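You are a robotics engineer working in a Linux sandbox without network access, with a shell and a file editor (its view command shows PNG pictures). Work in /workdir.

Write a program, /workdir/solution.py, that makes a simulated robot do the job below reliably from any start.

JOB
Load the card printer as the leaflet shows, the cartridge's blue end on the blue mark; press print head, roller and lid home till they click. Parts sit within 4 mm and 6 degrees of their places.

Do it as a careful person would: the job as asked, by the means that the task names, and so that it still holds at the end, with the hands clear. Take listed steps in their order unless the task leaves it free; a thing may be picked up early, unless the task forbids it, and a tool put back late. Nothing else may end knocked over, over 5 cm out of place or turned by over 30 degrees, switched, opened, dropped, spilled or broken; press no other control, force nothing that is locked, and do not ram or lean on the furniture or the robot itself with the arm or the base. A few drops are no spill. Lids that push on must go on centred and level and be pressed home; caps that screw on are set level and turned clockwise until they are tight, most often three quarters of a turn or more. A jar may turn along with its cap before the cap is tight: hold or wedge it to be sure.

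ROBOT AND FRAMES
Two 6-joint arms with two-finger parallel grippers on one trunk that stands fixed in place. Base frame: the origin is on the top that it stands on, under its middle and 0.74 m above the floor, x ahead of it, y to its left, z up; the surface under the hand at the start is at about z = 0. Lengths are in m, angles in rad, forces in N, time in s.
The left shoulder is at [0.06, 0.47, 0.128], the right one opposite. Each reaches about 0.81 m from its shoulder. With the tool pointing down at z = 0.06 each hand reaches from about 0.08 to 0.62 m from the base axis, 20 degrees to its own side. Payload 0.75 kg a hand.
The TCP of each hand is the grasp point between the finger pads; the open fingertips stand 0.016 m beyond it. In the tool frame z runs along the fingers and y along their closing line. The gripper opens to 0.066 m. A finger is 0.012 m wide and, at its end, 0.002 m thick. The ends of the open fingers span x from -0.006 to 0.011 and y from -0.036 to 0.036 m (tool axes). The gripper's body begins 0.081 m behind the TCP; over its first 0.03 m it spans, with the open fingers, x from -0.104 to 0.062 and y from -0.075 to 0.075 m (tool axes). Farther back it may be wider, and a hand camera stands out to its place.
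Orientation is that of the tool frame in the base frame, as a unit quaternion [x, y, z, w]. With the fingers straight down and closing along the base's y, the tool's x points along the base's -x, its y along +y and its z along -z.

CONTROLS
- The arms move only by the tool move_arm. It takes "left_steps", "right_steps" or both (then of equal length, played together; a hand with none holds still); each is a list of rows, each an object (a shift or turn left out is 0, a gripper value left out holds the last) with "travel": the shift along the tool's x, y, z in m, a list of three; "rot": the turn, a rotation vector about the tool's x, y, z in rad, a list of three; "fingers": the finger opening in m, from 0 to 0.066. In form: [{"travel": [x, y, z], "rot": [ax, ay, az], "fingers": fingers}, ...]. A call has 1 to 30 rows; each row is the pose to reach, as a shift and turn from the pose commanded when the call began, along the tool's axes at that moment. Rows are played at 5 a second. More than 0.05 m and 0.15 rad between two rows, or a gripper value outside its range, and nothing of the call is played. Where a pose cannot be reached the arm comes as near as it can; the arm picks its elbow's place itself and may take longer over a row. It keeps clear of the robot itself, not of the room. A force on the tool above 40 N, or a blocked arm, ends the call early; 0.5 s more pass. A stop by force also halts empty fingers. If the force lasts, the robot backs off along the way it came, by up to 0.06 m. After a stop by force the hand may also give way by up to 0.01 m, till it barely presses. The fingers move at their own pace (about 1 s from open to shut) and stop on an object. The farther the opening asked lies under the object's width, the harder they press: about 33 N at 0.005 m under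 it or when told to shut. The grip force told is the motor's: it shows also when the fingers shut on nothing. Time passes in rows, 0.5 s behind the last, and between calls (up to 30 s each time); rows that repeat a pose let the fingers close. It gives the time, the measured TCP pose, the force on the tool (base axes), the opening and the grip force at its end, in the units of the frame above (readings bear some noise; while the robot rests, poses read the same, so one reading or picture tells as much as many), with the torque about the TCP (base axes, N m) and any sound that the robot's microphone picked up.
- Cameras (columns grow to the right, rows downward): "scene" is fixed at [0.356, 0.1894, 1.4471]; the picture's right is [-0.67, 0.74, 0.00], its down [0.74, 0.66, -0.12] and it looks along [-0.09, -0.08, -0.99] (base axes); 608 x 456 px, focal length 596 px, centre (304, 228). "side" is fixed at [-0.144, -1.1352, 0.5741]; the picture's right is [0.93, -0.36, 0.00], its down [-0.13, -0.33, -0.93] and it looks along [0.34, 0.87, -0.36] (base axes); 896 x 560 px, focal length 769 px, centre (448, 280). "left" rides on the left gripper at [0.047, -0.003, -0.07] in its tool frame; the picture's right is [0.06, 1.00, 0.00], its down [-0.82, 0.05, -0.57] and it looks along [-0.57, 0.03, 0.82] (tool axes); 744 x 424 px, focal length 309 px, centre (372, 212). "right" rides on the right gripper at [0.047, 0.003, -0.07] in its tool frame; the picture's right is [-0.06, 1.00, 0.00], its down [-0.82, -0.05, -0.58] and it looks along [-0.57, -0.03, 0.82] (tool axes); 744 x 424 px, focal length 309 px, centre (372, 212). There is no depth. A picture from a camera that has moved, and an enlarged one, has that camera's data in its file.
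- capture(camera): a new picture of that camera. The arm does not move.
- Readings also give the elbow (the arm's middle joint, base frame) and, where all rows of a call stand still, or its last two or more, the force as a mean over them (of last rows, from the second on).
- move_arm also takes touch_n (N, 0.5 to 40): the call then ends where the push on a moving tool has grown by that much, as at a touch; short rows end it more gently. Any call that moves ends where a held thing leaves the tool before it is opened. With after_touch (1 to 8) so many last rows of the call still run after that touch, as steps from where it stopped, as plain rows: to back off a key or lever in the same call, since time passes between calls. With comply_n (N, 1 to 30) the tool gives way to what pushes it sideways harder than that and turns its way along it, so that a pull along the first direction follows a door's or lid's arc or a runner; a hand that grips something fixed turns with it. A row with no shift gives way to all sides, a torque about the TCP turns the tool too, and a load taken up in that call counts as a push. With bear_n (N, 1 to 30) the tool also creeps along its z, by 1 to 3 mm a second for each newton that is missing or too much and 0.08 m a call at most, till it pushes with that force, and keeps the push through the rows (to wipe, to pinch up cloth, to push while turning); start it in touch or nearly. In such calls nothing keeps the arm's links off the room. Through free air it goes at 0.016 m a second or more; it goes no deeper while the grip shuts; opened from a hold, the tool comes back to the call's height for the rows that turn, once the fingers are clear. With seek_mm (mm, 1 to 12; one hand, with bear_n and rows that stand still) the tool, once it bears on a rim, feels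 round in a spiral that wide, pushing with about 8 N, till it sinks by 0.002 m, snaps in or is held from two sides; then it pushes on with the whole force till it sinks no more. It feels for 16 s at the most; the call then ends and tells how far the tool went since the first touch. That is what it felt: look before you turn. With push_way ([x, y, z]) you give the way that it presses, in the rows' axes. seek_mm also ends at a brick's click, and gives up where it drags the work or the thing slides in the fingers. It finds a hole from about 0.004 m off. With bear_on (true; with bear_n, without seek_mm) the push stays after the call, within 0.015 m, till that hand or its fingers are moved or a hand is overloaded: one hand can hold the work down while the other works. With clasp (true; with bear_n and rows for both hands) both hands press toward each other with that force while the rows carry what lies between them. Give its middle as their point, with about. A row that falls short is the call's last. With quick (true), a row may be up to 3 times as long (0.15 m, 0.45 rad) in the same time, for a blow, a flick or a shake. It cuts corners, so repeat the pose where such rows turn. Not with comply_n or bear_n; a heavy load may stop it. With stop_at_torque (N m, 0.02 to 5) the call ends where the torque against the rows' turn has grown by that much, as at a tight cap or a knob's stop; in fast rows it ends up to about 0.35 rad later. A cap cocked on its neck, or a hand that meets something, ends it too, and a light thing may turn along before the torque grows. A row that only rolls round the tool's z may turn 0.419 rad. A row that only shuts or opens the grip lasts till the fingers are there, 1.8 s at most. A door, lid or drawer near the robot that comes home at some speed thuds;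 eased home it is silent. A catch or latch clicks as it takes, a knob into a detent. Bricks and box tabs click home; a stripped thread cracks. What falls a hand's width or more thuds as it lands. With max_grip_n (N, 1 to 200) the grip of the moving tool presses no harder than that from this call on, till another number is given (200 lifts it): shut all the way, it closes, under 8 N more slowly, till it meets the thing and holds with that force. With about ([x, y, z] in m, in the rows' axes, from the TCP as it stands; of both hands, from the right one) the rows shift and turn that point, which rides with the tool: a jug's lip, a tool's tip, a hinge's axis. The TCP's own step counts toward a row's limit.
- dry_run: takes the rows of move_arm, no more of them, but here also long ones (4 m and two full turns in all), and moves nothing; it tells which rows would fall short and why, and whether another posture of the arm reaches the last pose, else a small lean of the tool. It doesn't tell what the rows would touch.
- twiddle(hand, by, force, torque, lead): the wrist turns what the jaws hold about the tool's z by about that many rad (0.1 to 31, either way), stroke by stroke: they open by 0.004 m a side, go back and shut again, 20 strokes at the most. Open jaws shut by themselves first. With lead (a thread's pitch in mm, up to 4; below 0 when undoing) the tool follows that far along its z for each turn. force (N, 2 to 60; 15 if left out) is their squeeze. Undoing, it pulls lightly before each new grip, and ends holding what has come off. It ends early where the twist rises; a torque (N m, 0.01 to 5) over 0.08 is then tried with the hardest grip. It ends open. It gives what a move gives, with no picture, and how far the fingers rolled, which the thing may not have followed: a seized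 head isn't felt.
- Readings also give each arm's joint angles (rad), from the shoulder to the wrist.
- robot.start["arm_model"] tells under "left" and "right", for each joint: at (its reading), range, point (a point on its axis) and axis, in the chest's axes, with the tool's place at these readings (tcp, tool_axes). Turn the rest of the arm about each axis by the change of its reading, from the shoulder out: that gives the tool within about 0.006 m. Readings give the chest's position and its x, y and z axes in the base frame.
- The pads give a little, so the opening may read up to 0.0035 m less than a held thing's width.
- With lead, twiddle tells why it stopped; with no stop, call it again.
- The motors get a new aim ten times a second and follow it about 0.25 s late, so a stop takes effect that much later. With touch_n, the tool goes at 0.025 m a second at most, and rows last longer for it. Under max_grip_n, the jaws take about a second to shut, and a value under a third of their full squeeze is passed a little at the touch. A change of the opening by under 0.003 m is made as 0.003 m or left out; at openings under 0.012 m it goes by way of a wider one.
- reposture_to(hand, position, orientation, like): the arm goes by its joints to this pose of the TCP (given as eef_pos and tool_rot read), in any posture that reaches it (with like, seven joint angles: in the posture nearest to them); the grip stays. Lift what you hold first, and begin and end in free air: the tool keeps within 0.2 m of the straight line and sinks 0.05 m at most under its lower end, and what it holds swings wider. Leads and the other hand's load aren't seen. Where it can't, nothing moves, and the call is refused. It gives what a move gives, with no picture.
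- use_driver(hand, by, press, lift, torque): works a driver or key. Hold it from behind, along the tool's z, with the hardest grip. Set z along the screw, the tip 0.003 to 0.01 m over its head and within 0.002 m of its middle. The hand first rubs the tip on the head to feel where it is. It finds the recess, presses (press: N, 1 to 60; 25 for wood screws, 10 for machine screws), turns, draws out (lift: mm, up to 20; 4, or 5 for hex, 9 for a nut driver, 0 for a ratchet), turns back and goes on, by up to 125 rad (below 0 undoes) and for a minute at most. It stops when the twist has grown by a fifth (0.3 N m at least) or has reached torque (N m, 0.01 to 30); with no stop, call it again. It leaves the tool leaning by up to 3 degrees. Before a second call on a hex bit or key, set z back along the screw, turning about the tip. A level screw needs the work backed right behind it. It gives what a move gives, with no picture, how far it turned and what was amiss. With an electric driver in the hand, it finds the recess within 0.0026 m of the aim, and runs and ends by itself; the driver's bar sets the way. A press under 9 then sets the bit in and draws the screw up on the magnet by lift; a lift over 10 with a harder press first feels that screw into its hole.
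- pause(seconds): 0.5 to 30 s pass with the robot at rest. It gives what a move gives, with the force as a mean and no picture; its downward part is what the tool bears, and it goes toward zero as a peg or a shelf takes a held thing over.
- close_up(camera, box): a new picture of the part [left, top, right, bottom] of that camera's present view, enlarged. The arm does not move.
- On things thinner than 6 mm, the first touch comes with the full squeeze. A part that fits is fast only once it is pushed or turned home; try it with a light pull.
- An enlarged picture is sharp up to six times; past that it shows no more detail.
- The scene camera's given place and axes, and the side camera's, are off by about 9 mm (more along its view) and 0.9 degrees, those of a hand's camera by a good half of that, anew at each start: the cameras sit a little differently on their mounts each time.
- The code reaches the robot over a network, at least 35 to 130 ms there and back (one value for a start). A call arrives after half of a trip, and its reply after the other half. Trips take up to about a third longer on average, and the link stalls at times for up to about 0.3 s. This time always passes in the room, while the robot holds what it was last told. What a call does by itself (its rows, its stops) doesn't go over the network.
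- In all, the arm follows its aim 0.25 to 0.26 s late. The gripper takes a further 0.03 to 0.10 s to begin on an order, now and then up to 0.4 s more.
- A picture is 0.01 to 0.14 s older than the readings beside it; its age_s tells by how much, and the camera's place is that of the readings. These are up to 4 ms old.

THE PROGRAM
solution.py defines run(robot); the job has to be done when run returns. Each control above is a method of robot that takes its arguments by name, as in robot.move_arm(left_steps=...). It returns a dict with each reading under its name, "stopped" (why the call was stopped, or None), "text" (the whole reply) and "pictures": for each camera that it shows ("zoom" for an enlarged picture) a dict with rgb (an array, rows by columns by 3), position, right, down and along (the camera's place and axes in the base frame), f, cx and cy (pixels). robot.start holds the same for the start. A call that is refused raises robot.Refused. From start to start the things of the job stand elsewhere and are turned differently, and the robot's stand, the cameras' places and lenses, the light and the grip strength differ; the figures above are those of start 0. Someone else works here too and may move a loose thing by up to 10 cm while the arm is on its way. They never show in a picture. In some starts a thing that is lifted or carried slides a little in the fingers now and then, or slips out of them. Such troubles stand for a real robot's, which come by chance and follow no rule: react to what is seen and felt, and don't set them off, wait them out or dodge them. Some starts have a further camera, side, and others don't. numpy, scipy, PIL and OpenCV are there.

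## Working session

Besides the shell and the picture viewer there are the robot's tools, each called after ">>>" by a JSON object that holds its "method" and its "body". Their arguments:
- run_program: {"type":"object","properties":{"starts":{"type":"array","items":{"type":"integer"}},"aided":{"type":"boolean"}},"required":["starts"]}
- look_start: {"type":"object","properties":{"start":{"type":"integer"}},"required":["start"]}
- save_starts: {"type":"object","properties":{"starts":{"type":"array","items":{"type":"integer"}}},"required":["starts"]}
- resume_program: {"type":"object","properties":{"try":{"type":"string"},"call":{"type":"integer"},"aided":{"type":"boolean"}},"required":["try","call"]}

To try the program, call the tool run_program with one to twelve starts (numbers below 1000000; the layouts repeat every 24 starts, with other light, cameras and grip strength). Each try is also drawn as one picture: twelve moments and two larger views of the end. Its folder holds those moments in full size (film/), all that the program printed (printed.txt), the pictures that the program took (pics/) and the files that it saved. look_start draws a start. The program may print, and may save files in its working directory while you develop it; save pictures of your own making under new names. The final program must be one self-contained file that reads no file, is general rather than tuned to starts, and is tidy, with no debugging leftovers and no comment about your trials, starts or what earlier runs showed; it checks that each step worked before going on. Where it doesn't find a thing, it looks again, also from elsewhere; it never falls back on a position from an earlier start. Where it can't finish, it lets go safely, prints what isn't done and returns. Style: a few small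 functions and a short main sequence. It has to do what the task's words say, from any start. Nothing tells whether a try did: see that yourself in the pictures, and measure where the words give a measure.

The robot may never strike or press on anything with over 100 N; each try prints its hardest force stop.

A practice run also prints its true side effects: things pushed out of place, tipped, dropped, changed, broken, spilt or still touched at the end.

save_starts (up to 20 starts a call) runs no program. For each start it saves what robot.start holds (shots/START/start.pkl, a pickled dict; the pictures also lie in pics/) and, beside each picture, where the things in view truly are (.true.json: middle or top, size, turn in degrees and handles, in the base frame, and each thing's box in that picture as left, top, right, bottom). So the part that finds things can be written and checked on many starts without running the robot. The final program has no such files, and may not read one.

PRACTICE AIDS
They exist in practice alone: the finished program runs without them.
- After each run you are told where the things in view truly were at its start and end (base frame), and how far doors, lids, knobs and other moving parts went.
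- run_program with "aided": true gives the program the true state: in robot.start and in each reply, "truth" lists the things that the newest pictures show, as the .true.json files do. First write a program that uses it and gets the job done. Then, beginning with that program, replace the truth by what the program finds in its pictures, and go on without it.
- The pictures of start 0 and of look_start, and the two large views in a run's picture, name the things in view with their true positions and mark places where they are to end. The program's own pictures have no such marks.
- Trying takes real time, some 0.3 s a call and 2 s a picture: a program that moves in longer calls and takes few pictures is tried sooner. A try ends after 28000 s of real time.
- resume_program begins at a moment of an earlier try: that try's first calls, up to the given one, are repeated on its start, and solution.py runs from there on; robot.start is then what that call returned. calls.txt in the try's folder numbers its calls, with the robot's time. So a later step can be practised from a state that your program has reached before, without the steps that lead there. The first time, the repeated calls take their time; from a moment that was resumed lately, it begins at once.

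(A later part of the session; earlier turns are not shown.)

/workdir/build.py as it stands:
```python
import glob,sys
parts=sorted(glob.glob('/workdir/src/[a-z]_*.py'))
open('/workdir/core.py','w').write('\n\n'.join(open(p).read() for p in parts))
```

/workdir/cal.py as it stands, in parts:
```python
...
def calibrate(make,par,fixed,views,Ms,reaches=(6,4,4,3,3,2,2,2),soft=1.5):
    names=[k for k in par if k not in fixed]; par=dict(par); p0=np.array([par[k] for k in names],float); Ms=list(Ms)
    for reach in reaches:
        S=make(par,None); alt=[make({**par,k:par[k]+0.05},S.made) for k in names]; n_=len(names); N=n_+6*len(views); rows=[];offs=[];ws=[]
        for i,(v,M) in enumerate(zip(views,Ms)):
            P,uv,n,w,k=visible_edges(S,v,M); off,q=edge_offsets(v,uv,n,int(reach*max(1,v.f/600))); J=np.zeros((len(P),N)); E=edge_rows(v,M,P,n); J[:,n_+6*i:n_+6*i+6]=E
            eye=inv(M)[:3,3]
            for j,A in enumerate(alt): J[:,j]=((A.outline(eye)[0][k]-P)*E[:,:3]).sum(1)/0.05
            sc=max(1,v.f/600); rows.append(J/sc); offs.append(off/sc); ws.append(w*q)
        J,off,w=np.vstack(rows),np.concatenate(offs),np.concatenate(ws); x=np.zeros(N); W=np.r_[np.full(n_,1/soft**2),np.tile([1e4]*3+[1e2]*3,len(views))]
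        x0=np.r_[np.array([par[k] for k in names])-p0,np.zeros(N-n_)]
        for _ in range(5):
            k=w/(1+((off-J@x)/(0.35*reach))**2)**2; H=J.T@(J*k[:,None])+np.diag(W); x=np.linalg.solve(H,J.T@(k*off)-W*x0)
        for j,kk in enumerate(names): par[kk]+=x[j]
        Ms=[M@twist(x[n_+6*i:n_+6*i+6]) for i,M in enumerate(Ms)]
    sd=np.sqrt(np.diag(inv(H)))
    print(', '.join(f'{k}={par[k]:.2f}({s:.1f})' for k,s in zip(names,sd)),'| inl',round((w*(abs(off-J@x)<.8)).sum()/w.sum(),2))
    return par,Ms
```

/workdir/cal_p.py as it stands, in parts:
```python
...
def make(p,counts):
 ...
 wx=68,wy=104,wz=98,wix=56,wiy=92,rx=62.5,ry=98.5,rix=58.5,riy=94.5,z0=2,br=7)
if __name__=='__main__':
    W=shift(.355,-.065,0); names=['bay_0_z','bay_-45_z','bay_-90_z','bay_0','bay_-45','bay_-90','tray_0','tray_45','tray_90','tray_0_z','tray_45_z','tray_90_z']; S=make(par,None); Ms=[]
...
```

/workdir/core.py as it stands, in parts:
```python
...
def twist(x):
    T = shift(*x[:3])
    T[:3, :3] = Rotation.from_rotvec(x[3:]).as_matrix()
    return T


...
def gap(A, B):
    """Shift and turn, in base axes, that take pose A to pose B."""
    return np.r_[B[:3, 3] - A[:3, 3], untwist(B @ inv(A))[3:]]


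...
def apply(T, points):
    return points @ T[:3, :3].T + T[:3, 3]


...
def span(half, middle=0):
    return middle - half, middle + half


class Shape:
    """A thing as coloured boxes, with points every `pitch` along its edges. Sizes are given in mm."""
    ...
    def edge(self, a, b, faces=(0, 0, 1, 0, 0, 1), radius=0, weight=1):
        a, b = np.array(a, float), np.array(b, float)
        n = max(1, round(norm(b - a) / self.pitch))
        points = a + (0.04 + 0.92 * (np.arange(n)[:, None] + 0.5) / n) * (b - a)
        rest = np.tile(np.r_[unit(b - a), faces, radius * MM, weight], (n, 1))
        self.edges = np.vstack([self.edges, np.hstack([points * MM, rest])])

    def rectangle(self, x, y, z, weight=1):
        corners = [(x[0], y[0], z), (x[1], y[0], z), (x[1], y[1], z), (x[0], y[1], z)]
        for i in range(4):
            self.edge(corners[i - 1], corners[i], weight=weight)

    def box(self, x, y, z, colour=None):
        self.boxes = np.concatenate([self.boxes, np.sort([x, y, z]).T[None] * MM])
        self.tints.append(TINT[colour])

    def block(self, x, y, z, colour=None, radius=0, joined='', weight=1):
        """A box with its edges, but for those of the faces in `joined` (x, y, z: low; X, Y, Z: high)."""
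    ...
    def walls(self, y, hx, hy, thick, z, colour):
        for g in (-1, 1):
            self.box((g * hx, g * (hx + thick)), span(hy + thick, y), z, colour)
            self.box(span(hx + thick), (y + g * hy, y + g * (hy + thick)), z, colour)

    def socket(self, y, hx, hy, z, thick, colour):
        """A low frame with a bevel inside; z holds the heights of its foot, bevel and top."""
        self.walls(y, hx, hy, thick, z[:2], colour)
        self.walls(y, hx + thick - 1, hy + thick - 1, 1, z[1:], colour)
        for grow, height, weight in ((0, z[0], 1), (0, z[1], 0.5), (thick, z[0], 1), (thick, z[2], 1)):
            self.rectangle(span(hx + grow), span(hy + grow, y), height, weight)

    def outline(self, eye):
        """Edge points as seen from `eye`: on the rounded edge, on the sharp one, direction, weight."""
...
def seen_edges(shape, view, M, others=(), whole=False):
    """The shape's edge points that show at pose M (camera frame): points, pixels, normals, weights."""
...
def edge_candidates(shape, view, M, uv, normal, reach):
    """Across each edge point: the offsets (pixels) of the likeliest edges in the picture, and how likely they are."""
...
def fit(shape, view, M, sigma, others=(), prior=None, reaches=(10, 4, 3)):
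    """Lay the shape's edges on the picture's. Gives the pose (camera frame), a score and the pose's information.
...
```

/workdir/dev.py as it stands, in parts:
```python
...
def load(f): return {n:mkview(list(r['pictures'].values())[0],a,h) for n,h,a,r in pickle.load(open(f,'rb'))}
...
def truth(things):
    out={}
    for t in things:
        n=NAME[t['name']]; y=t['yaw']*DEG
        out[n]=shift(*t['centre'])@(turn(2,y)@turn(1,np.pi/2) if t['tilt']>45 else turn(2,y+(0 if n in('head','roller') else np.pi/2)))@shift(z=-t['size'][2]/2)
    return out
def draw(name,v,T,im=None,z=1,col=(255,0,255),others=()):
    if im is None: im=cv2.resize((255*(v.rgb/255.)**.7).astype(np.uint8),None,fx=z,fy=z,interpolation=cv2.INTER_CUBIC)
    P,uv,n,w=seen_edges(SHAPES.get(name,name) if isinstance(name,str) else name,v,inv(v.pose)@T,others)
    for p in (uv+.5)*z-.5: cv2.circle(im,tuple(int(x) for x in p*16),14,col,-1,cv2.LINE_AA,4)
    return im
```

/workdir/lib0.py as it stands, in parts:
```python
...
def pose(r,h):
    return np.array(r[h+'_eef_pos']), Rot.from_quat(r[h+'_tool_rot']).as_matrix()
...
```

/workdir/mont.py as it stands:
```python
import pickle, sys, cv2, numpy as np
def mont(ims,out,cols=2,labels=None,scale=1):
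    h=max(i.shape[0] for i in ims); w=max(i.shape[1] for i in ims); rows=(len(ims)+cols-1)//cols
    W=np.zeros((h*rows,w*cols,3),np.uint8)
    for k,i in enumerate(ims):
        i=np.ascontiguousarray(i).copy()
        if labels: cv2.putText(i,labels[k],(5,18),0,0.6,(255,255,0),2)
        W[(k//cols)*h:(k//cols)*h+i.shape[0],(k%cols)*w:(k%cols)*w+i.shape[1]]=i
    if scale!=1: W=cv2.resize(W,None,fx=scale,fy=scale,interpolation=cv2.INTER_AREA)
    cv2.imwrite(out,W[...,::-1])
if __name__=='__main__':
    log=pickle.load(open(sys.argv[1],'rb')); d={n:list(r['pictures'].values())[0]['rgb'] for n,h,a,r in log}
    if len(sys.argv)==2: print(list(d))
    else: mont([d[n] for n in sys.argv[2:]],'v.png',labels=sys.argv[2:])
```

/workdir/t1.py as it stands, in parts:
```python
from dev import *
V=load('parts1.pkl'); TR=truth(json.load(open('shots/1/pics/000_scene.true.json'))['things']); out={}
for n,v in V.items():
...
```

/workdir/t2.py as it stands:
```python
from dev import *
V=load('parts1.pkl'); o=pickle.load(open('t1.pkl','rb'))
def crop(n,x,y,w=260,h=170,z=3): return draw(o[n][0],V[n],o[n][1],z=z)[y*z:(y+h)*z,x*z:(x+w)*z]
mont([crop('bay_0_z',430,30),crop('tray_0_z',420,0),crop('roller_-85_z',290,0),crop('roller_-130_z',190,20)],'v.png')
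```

View /workdir/v.png

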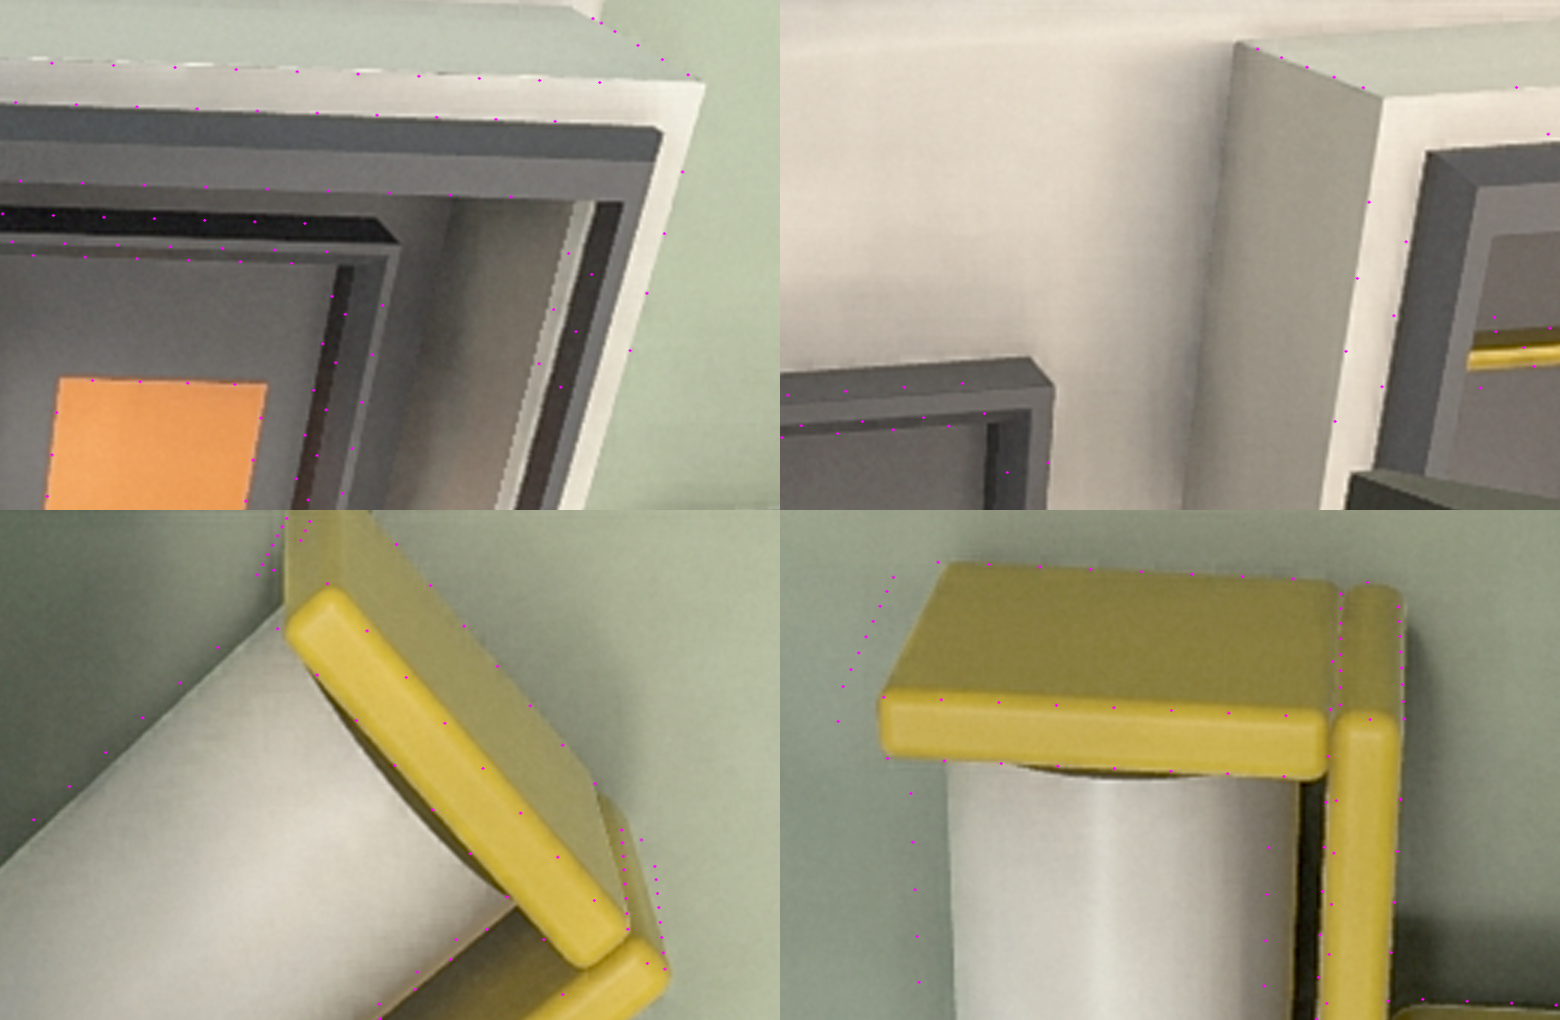

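```bash
cd /workdir; cat > cal2.py <<'E'
from dev import *
import core
def calibrate(make,par,views,Ts,rounds=(6,5,4,3,3,3,3),soft=1.5,fixed=()):
    names=[k for k in par if k not in fixed]; par={k:v+0.0013 for k,v in par.items()}; p0=np.array([par[k] for k in names]); Ms=[inv(v.pose)@T for v,T in zip(views,Ts)]; n_=len(names); N=n_+6*len(views)
    for it,reach in enumerate(rounds):
        S=make(par); alt=[make({**par,k:par[k]+0.001}) for k in names]; rows=[];offs=[];ws=[];lk=[]
        for i,v in enumerate(views):
            Ms[i]=M=fit(S,v,Ms[i],[.02]*3+[.05]*3,reaches=(8,4,3))[0]
            P,uv,n,w=seen_edges(S,v,M); eye=inv(M)[:3,3]; A=S.outline(eye)[0]; k=np.argmin(norm(P[:,None]-A[None],axis=2),1)
            o,l,wo=edge_candidates(S,v,M,uv,n,reach+3); C=apply(M,P); g=np.c_[n,-(n*C[:,:2]).sum(1)/C[:,2]]*v.f/C[:,2:]@M[:3,:3]
            J=np.zeros((len(P),N)); J[:,n_+6*i:n_+6*i+6]=np.c_[g,np.cross(P,g)]
            for j,B in enumerate(alt):
                if len(B.edges)==len(S.edges): J[:,j]=((B.outline(eye)[0][k]-P)*g).sum(1).clip(-.02,.02)/0.001
            rows.append(J); offs.append(o); lk.append(l); ws.append(w*wo)
        J,o,l,w=np.vstack(rows),np.vstack(offs),np.vstack(lk),np.concatenate(ws); x=np.zeros(N); W=np.r_[np.full(n_,1/soft**2),np.tile([1e4]*3+[1e2]*3,len(views))]
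        x0=np.r_[np.array([par[k] for k in names])-p0,np.zeros(N-n_)]
        for b in np.geomspace(reach*.4,.8,6):
            m=l*np.exp(-.5*((o-(J@x)[:,None])/b)**2); s=w[:,None]*m/(m.sum(1,keepdims=True)+.15)/b**2
            H=J.T@(J*s.sum(1)[:,None])+np.diag(W); x=np.linalg.solve(H,J.T@(s*o).sum(1)-W*x0)
        for j,kk in enumerate(names): par[kk]+=x[j]
        Ms=[M@twist(x[n_+6*i:n_+6*i+6]) for i,M in enumerate(Ms)]
    print(', '.join(f'{k}={par[k]:.2f}({s:.1f})' for k,s in zip(names,np.sqrt(np.diag(inv(H))))),'| score',round(m.max(1)@w/w.sum(),3))
    return par,[v.pose@M for v,M in zip(views,Ms)]
def printer(p):
    s = Shape(7); F=p['F']; B=p['B']
    s.block(span(75), span(175), (2, p['zd']), 'white', p['br'], weight=0.3)
    s.block(span(p['wx']), span(p['wy'], B), (p['zd'], p['wz']), joined='z')
    s.boxes, s.tints = s.boxes[:1], s.tints[:1]
    s.walls(B, p['wx']-p['wt'], p['wy']-p['wt'], p['wt'], (50, p['wz']), 'white')
    s.walls(B, p['wx']-p['ri'], p['wy']-p['ri'], p['ri']-p['rt'], (p['wz'], 105), 'dark')
    s.walls(B, p['wx']-p['ri'], p['wy']-p['ri'], p['ri']-p['ro'], (p['wz'], p['wz']+.3), 'dark')
    s.box(span(56), span(92, B), (50, F), 'dark')
    s.box(span(32), span(48, p['T']), (50, p['t0']), 'dark')
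    for d, z in ((p['wt'],p['wz']),(p['ri'], p['wz']), (p['ri'], 105), (p['rt'], 105),(p['ro'], p['wz'])):
        s.rectangle(span(p['wx']-d), span(p['wy']-d, B), z, 0.5)
    for y, colour in ((p['H'] - 40, 'blue'), (p['H'] + 40, 'orange')):
        s.box(span(20), span(14, y), (50, p['zm']), colour)
        s.rectangle(span(20), span(14, y), p['zm'], 3)
    s.socket(p['H'], 30+p['gc'], 12+p['gc'], (F, p['g1'], p['g2']), p['gt'], 'green')
    s.socket(p['R'], 33+p['gc'], 10+p['gc'], (F, p['g1'], p['g2']), p['gt'], 'yellow')
    s.socket(p['H'], 38+p['cc'], 60+p['cc'], (F, p['c1'], p['c2']), p['ct'], 'dark')
    s.socket(p['T'], 31+p['tc'], 47+p['tc'], (p['t0'], p['t1'], p['t2']), p['tt'], 'dark')
    return s
def roller(p):
    s = Shape(2.5)
    s.block(span(10), span(33), (p['z1'], p['z2']), 'yellow', p['r'])
    s.block(span(p['tx']), span(p['ty']), (p['z2']-2, p['zt']), 'yellow', p['rt'], 'z')
    for g in (-1, 1):
        s.block(span(10), (p['ey'] * g, 33 * g), (0, p['z1']), 'yellow', p['r'], 'Z')
        s.box(span(5.5 + 1.8 * g), span(30), span(5.5 - 1.8 * g, p['cz']))
        for k in (-1, 1):
            s.edge((p['cr'] * g, -29, p['cz'] + p['cr'] * k), (p['cr'] * g, 29, p['cz'] + p['cr'] * k), (g, 0, 0, 0, 0, k), p['cr'], 0.4)
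    return s
if __name__=='__main__':
    V=load('parts1.pkl'); o=pickle.load(open('t1.pkl','rb')); TR=truth(json.load(open('shots/1/pics/000_scene.true.json'))['things'])
    ns=[n for n in V if n.startswith('roller')]
    par,Ts=calibrate(roller,dict(z1=19,z2=22,r=1,tx=6,ty=13.5,zt=42.5,rt=2,ey=30,cz=9.5,cr=8),[V[n] for n in ns],[o[n.rstrip('_z')][1] for n in ns])
    for n,T in zip(ns,Ts): print(n,gap(TR['roller'],T)*U)
    ns=[n for n in V if n[:3] in('bay','tra')]
    par,Ts=calibrate(printer,dict(F=60.4,B=65,H=85,R=-3,T=-110,zd=59,br=8,wx=68,wy=104,wz=98,wt=12,ri=10.3,rt=6.8,ro=4,t0=60,zm=60.8,gc=.5,g1=64.7,g2=67.5,gt=3,cc=.6,c1=67.5,c2=72,ct=3,tc=.6,t1=66,t2=72,tt=3),[V[n] for n in ns],[o[n.rstrip('_z') if 'tray_0' not in n else 'tray_0_z'][1] for n in ns])
    for n,T in zip(ns,Ts): print(n,gap(TR['printer'],T)*U)
    S=printer(par); D=dict(zip(ns,Ts))
    def crop(n,x,y,w=260,h=170,z=3): return draw(S,V[n],D[n],z=z)[y*z:(y+h)*z,x*z:(x+w)*z]
    mont([crop('bay_0_z',430,30),crop('tray_0_z',420,0)],'v.png')
E
python3 cal2.py
```

```text
z1=18.58(0.0), z2=21.70(0.1), r=0.58(0.1), tx=6.06(0.2), ty=13.89(0.0), zt=43.67(0.1), rt=1.85(0.3), ey=29.90(0.1), cz=9.36(0.0), cr=8.07(0.0) | score 0.547
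roller_-40 [-6.17 -9.84  4.11 -1.14 -0.59  0.7 ]
roller_-40_z [-6.16 -9.81  3.99 -1.23 -0.62  0.7 ]
roller_-85 [-5.2  -9.08  3.73 -0.96 -0.81  0.48]
roller_-85_z [ -4.87 -10.25  -1.97  -3.86  -5.25   0.81]
roller_-130 [-4.01 -9.17  2.95 -0.8  -1.41  0.77]
roller_-130_z [-3.88 -9.    3.51 -0.96 -0.75  0.68]
roller_5 [ -6.29 -10.74   3.4   -1.13  -1.07   0.94]
roller_5_z [-7.35 -8.59  0.95  5.35 -0.29  2.72]
F=60.54(0.1), B=64.49(0.1), H=85.31(0.1), R=-2.68(0.1), T=-110.33(0.1), zd=59.22(0.5), br=9.10(0.7), wx=67.44(0.1), wy=104.17(0.1), wz=98.69(0.1), wt=10.09(0.1), ri=10.12(0.0), rt=5.86(0.0), ro=3.90(0.0), t0=59.85(0.2), zm=60.72(0.1), gc=0.41(0.0), g1=64.37(0.2), g2=67.87(0.1), gt=3.19(0.0), cc=0.48(0.0), c1=67.70(0.2), c2=69.97(0.1), ct=3.74(0.0), tc=0.62(0.1), t1=65.12(0.2), t2=71.72(0.2), tt=3.15(0.1) | score 0.551
bay_0 [  0.25 -12.75   7.24  -1.39  -0.93   1.08]
bay_0_z [  0.05 -12.74   7.19  -1.29  -0.79   1.04]
bay_-45 [ 2.16 -8.93  6.27 -0.56 -1.08  0.83]
bay_-45_z [ 2.21 -8.97  6.62 -0.71 -1.23  0.77]
bay_-90 [ 6.29 -6.11  4.61  0.1  -1.8   0.8 ]
bay_-90_z [ 6.2  -6.08  4.52  0.14 -1.75  0.79]
tray_0 [ 7.96 -7.53  3.48 -2.48 -2.89 -0.58]
tray_0_z [ 8.74 -7.99  2.28 -3.1  -3.05 -0.82]
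tray_45 [  8.18 -12.35   1.08  -2.27  -2.54  -0.31]
tray_45_z [  6.54 -16.59   4.65  -3.33  -3.08  -0.86]
tray_90 [ 10.35 -15.92  -1.02  -2.36  -1.84  -0.25]
tray_90_z [ 10.3  -16.57   3.28  -0.88  -1.4   -0.33]
```

```bash
cd /workdir; ls -la; wc -l src/*.py *.py
```

```text
total 242780
drwxr-xr-x  8 agent agent     4096 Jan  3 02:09 .
drwxr-xr-x 22 root  root      4096 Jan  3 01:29 ..
drwxr-xr-x  2 agent agent     4096 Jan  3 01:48 __pycache__
-rw-r--r--  1 agent agent      478 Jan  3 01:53 ba0.pkl
-rw-r--r--  1 agent agent     2383 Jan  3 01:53 ba0.py
-rw-r--r--  1 agent agent      146 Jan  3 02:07 build.py
-rw-r--r--  1 agent agent     2621 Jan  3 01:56 cal.py
-rw-r--r--  1 agent agent     4817 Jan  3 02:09 cal2.py
-rw-r--r--  1 agent agent     3423 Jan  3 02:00 cal_o.py
-rw-r--r--  1 agent agent     2285 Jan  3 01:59 cal_p.py
-rw-r--r--  1 agent agent     3325 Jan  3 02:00 calp.pkl
-rw-r--r--  1 agent agent     1047 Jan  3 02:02 col.py
-rw-r--r--  1 agent agent    21836 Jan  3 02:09 core.py
-rw-r--r--  1 agent agent     1740 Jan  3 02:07 dev.py
-rw-r--r--  1 agent agent 58729970 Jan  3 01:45 grip1.pkl
-rw-r--r--  1 agent agent      228 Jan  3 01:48 k0.py
-rw-r--r--  1 agent agent      809 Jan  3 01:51 k1.py
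-rw-r--r--  1 agent agent     1123 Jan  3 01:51 k2.py
-rw-r--r--  1 agent agent     2964 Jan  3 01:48 kin.py
-rw-r--r--  1 agent agent     1447 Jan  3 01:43 lib0.py
-rw-r--r--  1 agent agent      811 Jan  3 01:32 lst.py
-rw-r--r--  1 agent agent  2549296 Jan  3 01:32 m0.png
-rw-r--r--  1 agent agent  2317902 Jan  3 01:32 m1.png
-rw-r--r--  1 agent agent      812 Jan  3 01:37 mont.py
-rw-r--r--  1 agent agent 61579879 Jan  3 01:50 mv1.pkl
-rw-r--r--  1 agent agent 61578940 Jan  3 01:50 mv2.pkl
-rw-r--r--  1 agent agent 56980407 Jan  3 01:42 parts1.pkl
drwxr-xr-x  2 agent agent     4096 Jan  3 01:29 pics
-rw-r--r--  1 agent agent      829 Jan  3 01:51 plot.py
drwxr-xr-x  9 agent agent     4096 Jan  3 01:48 runs
drwxr-xr-x 14 agent agent     4096 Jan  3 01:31 shots
-rw-r--r--  1 agent agent      875 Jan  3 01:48 solution.py
drwxr-xr-x  2 agent agent     4096 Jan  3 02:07 src
drwxr-xr-x  3 agent agent     4096 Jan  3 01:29 start0
-rw-r--r--  1 agent agent    10986 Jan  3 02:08 t1.pkl
-rw-r--r--  1 agent agent      496 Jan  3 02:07 t1.py
-rw-r--r--  1 agent agent      289 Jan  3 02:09 t2.py
-rw-r--r--  1 agent agent   670689 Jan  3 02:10 v.png
-rw-r--r--  1 agent agent  1135956 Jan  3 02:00 v1.png
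-rw-r--r--  1 agent agent  2872357 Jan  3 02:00 v2.png
-rw-r--r--  1 agent agent     5957 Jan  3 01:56 vis.py
   91 src/a_geometry.py
  180 src/b_shapes.py
  187 src/c_vision.py
   28 ba0.py
    3 build.py
   38 cal.py
   64 cal2.py
   51 cal_o.py
   29 cal_p.py
   15 col.py
  462 core.py
   28 dev.py
    6 k0.py
   16 k1.py
   21 k2.py
   63 kin.py
   26 lib0.py
   12 lst.py
   14 mont.py
   10 plot.py
   16 solution.py
    7 t1.py
    4 t2.py
  103 vis.py
 1474 total
```

```bash
cd /workdir; cat src/a_geometry.py src/b_shapes.py
```

```text
"""Load the card printer: print head, roller, cartridge, lid, hopper, card pack, weight."""
import itertools

import cv2
import numpy as np
from numpy.linalg import inv, norm
from scipy.spatial.transform import Rotation

MM, DEG = 1e-3, np.pi / 180
EYE = np.eye(4)


# ---------------------------------------------------------------- poses and kinematics

def shift(x=0., y=0., z=0.):
    T = np.eye(4)
    T[:3, 3] = x, y, z
    return T


def turn(axis, angle):
    i, j = (axis + 1) % 3, (axis + 2) % 3
    T = np.eye(4)
    T[i, i] = T[j, j] = np.cos(angle)
    T[j, i] = np.sin(angle)
    T[i, j] = -T[j, i]
    return T


def twist(x):
    T = shift(*x[:3])
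    T[:3, :3] = Rotation.from_rotvec(x[3:]).as_matrix()
    return T


def untwist(T):
    return np.r_[T[:3, 3], Rotation.from_matrix(T[:3, :3]).as_rotvec()]


def gap(A, B):
    """Shift and turn, in base axes, that take pose A to pose B."""
    return np.r_[B[:3, 3] - A[:3, 3], untwist(B @ inv(A))[3:]]


def moved(T, x):
    return shift(*T[:3, 3]) @ twist(x) @ shift(*-T[:3, 3]) @ T


def apply(T, points):
    return points @ T[:3, :3].T + T[:3, 3]


def unit(v):
    return v / (norm(v, axis=-1, keepdims=True) + 1e-12)


SIDE = {'left': 1, 'right': -1}
DOWN = turn(1, np.pi)
FLANGE = shift(0.1997) @ turn(1, np.pi / 2)
LOWEST = np.array([-1.5, -1.75, 0.4, -2.9, 0.2, -2.95])
HIGHEST = np.array([2.2, 1.17, 2.9, 2.9, 2.14, 2.95])


def links(side, q):
    steps = (shift(0.06, 0.47 * side, 0.128) @ turn(2, -side * q[0]), turn(1, q[1]),
             shift(0.06, 0, 0.3) @ turn(1, q[2] - np.pi / 2), shift(0.2) @ turn(0, -side * q[3]),
             shift(0.1) @ turn(1, q[4]), turn(0, -side * q[5]), FLANGE)
    return list(itertools.accumulate(steps, np.matmul))


def tool_pose(side, q):
    return links(side, q)[-1]


def jacobian(side, q):
    frames = links(side, q)
    axes = np.array([F[:3, k] * (1 if k == 1 else -side) for F, k in zip(frames, (2, 1, 1, 0, 1, 0))])
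    return np.vstack([np.cross(axes, [frames[-1][:3, 3] - F[:3, 3] for F in frames[:6]]).T, axes.T])


def joint_angles(side, T):
    """The elbow-up posture for tool pose T; a stretched arm if T is too far."""
    F = T @ inv(FLANGE)
    x, y, z = F[:3, 3] - [0.06, 0.47 * side, 0.128]
    upper, crook = np.hypot(0.06, 0.3), np.arctan2(0.06, 0.3)
    bend = np.arccos(np.clip((x * x + y * y + z * z - upper ** 2 - 0.09) / (0.6 * upper), -1, 1))
    waist, elbow = np.arctan2(y, x), bend + crook
    shoulder = np.arctan2(np.hypot(x, y), z) - np.arctan2(0.3 * np.sin(bend), upper + 0.3 * np.cos(bend)) - crook
    M = (turn(2, waist) @ turn(1, shoulder + elbow - np.pi / 2)).T[:3, :3] @ F[:3, :3]
    return np.array([-side * waist, shoulder, elbow, -side * np.arctan2(M[1, 0], -M[2, 0]),
                     np.arccos(np.clip(M[0, 0], -1, 1)), -side * np.arctan2(M[0, 1], M[0, 2])])
# ---------------------------------------------------------------- what the things look like

# Bounds on log(red / green), log(green / blue) and log(brightness / the table's), after white balance.
COLOURS = {
    'table': ((-0.30, -0.05), (0.03, 0.28), (-0.9, 0.6)),
    'green': ((-3.0, -0.42), (0.18, 3.0), (-3, 3)),
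    'yellow': ((-0.08, 0.33), (0.55, 4.0), (-3, 3)),
    'orange': ((0.32, 0.95), (0.38, 4.0), (-3, 3)),
    'red': ((0.45, 3.0), (-0.15, 0.36), (-3, 3)),
    'blue': ((-1.2, -0.2), (-2.0, -0.3), (-3, 3)),
    'slate': ((-0.36, -0.05), (-0.34, -0.08), (-1.5, 0.15)),
    'white': ((-0.05, 0.12), (-0.1, 0.14), (-0.25, 3)),
    'grey': ((-0.09, 0.12), (-0.14, 0.08), (-1.6, 0.5)),
    'dark': ((-0.12, 0.12), (-0.16, 0.10), (-3, -0.3)),
}
ANY, BEHIND = len(COLOURS), len(COLOURS) + 1
TINT = {name: i for i, name in enumerate(COLOURS)} | {None: ANY}


def span(half, middle=0):
    return middle - half, middle + half


class Shape:
    """A thing as coloured boxes, with points every `pitch` along its edges. Sizes are given in mm."""

    def __init__(self, pitch):
        self.pitch, self.edges = pitch, np.zeros((0, 14))
        self.boxes, self.tints = np.zeros((0, 2, 3)), []

    def edge(self, a, b, faces=(0, 0, 1, 0, 0, 1), radius=0, weight=1):
        a, b = np.array(a, float), np.array(b, float)
        n = max(1, round(norm(b - a) / self.pitch))
        points = a + (0.04 + 0.92 * (np.arange(n)[:, None] + 0.5) / n) * (b - a)
        rest = np.tile(np.r_[unit(b - a), faces, radius * MM, weight], (n, 1))
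        self.edges = np.vstack([self.edges, np.hstack([points * MM, rest])])

    def rectangle(self, x, y, z, weight=1):
        corners = [(x[0], y[0], z), (x[1], y[0], z), (x[1], y[1], z), (x[0], y[1], z)]
        for i in range(4):
            self.edge(corners[i - 1], corners[i], weight=weight)

    def box(self, x, y, z, colour=None):
        self.boxes = np.concatenate([self.boxes, np.sort([x, y, z]).T[None] * MM])
        self.tints.append(TINT[colour])

    def block(self, x, y, z, colour=None, radius=0, joined='', weight=1):
        """A box with its edges, but for those of the faces in `joined` (x, y, z: low; X, Y, Z: high)."""
        self.box(x, y, z, colour)
        ends, axes = np.sort([x, y, z]), np.eye(3)
        for k, a, b in itertools.product(range(3), (0, 1), (0, 1)):
            i, j = (k + 1) % 3, (k + 2) % 3
            if 'xyzXYZ'[i + 3 * a] not in joined and 'xyzXYZ'[j + 3 * b] not in joined:
                p = axes[i] * ends[i, a] + axes[j] * ends[j, b]
                faces = np.r_[axes[i] * (2 * a - 1), axes[j] * (2 * b - 1)]
                self.edge(p + axes[k] * ends[k, 0], p + axes[k] * ends[k, 1], faces, radius, weight)

    def walls(self, y, hx, hy, thick, z, colour):
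        for g in (-1, 1):
            self.box((g * hx, g * (hx + thick)), span(hy + thick, y), z, colour)
            self.box(span(hx + thick), (y + g * hy, y + g * (hy + thick)), z, colour)

    def socket(self, y, hx, hy, z, thick, colour):
        """A low frame with a bevel inside; z holds the heights of its foot, bevel and top."""
        self.walls(y, hx, hy, thick, z[:2], colour)
        self.walls(y, hx + thick - 1, hy + thick - 1, 1, z[1:], colour)
        for grow, height, weight in ((0, z[0], 1), (0, z[1], 0.5), (thick, z[0], 1), (thick, z[2], 1)):
            self.rectangle(span(hx + grow), span(hy + grow, y), height, weight)

    def outline(self, eye):
        """Edge points as seen from `eye`: on the rounded edge, on the sharp one, direction, weight."""
        sharp, along, n1, n2 = (self.edges[:, i:i + 3] for i in (0, 3, 6, 9))
        radius, weight = self.edges[:, 12:13], self.edges[:, 13]
        sight = unit(eye - sharp)
        a, b = (n1 * sight).sum(1), (n2 * sight).sum(1)
        out = unit(np.cross(along, sight))
        out = np.where((a * b < 0)[:, None], out * np.sign((out * (n1 + n2)).sum(1))[:, None], unit(n1 + n2))
        crease = np.where(a * b < 0, 1, np.clip(1 - radius[:, 0] / (2 * MM), 0, 1))
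        return sharp + radius * (out - n1 - n2), sharp, along, weight * crease * (np.maximum(a, b) > 0)

    def cast(self, eye, points, grow=0.):
        """For rays from `eye`: where each first meets a box (1 is at its point), and that box's colour."""
        slope = 1 / (points - eye + 1e-12)
        near, far = -np.inf, np.inf
        for k in range(3):
            a = (self.boxes[:, 0, k] - grow - eye[k]) * slope[:, k:k + 1]
            b = (self.boxes[:, 1, k] + grow - eye[k]) * slope[:, k:k + 1]
            near, far = np.maximum(near, np.minimum(a, b)), np.minimum(far, np.maximum(a, b))
        near = np.where((near < far) & (far > 0), near, np.inf)
        first = near.min(1)
        return first, np.where(np.isinf(first), BEHIND, np.array(self.tints)[near.argmin(1)])


FLOOR, BAY, HEAD_Y, ROLLER_Y, TRAY_Y = 60.6, 65, 85, -3, -110


def printer_shape():
    s = Shape(7)
    s.block(span(75), span(175), (2, 60), 'white', 8, weight=0.3)
    s.block(span(68), span(104, BAY), (60, 98), joined='z')
    s.boxes, s.tints = s.boxes[:1], s.tints[:1]
    s.walls(BAY, 56, 92, 12, (60, 98), 'white')
    s.walls(BAY, 58, 94, 4, (98, 105), 'dark')
    s.box(span(56), span(92, BAY), (60, FLOOR), 'dark')
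    s.box(span(32), span(48, TRAY_Y), (60, FLOOR), 'dark')
    for hx, hy, z in ((58, 94, 98), (58, 94, 105), (64, 100, 98)):
        s.rectangle(span(hx), span(hy, BAY), z, 0.5)
    for y, colour in ((HEAD_Y - 40, 'blue'), (HEAD_Y + 40, 'orange')):
        s.box(span(20), span(14, y), (60, FLOOR + 0.3), colour)
        s.rectangle(span(20), span(14, y), FLOOR + 0.3, 3)
    s.socket(HEAD_Y, 30.5, 12.5, (FLOOR, 64.7, 67.5), 3, 'green')
    s.socket(ROLLER_Y, 33.5, 10.5, (FLOOR, 64.7, 67.5), 3, 'yellow')
    s.socket(HEAD_Y, 38.6, 60.6, (FLOOR, 67.5, 72), 3, 'dark')
    s.socket(TRAY_Y, 31.6, 47.6, (60.2, 66, 72), 3, 'dark')
    return s


def head_shape():
    s = Shape(2.5)
    s.block(span(12), span(30), (0, 9), None, 0.5)
    s.block(span(6), span(14), (7, 29), 'green', 2, 'z', 2)
    for y in (-27, -23, -19, 19, 23, 27):
        s.block(span(10), span(0.8, y), (9, 14.2), joined='z', weight=0.3)
    return s


def roller_shape():
    s = Shape(2.5)
    s.block(span(10), span(33), (21, 24), 'yellow', 0.8)
    s.block(span(6), span(14), (22, 44), 'yellow', 2, 'z')
    for g in (-1, 1):
        s.block(span(10), (30 * g, 33 * g), (0, 21), 'yellow', 0.8, 'Z')
        s.box(span(6 + 2 * g), span(30), span(6 - 2 * g, 10))
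        for k in (-1, 1):
            s.edge((8.3 * g, -29, 10 + 8.3 * k), (8.3 * g, 29, 10 + 8.3 * k), (g, 0, 0, 0, 0, k), 8.3, 0.4)
    return s


def cartridge_shape():
    s = Shape(4)
    for g, colour in ((-1, 'blue'), (1, 'orange')):
        s.block((35 * g, 38 * g), span(60), (0, 38), None, 0.8, weight=0.6)
        s.block(span(38), (22 * g, 58 * g), (38, 41), colour, 0.8)
    s.block(span(38), span(7), (38, 41), 'grey', 0.8)
    s.block(span(17), span(6), (39, 62), 'grey', 2, 'z')
    s.box(span(35), span(52), (12, 35))
    return s


def plate_shape(x, y, thick, radius, tab, top, colour, pitch):
    s = Shape(pitch)
    s.block(span(x), span(y), (0, thick), colour, radius)
    if tab:
        s.block(span(6), span(tab), (thick - 2, top), colour, 2, 'z')
    return s


def hopper_shape():
    s = Shape(4)
    s.block(span(31), span(47), (0, 3), 'grey', joined='yY')
    for g, k in itertools.product((-1, 1), (-1, 1)):
        s.block((28 * k, 31 * k), (22 * g, 47 * g), (0, 50), 'grey', joined='yY'[g > 0] + 'Z')
        s.block((30.3 * k, 31 * k), (22 * g, 47 * g), (50, 56), 'grey', joined='Xx'[k > 0] + 'z')
    for g in (-1, 1):
        s.block(span(31), (44 * g, 47 * g), (0, 50), 'grey', joined='Yy'[g > 0] + 'Z')
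        s.block(span(31), (46.3 * g, 47 * g), (50, 56), 'grey', joined='Yy'[g > 0] + 'z')
        s.edge((-28, 44 * g, 3), (28, 44 * g, 3))
    return s


def leaflet_shape():
    s = Shape(12)
    s.block(span(148), span(210), (-2, 0), 'white', joined='z')
    return s


SHAPES = {'printer': printer_shape(), 'head': head_shape(), 'roller': roller_shape(), 'cartridge': cartridge_shape(),
          'lid': plate_shape(68, 104, 32, 0.1, 30, 56, 'slate', 6), 'hopper': hopper_shape(),
          'pack': plate_shape(27, 43, 30, 0.4, 0, 0, 'white', 4),
          'weight': plate_shape(26, 42, 10, 1.5, 18, 34, 'red', 4), 'leaflet': leaflet_shape()}
```

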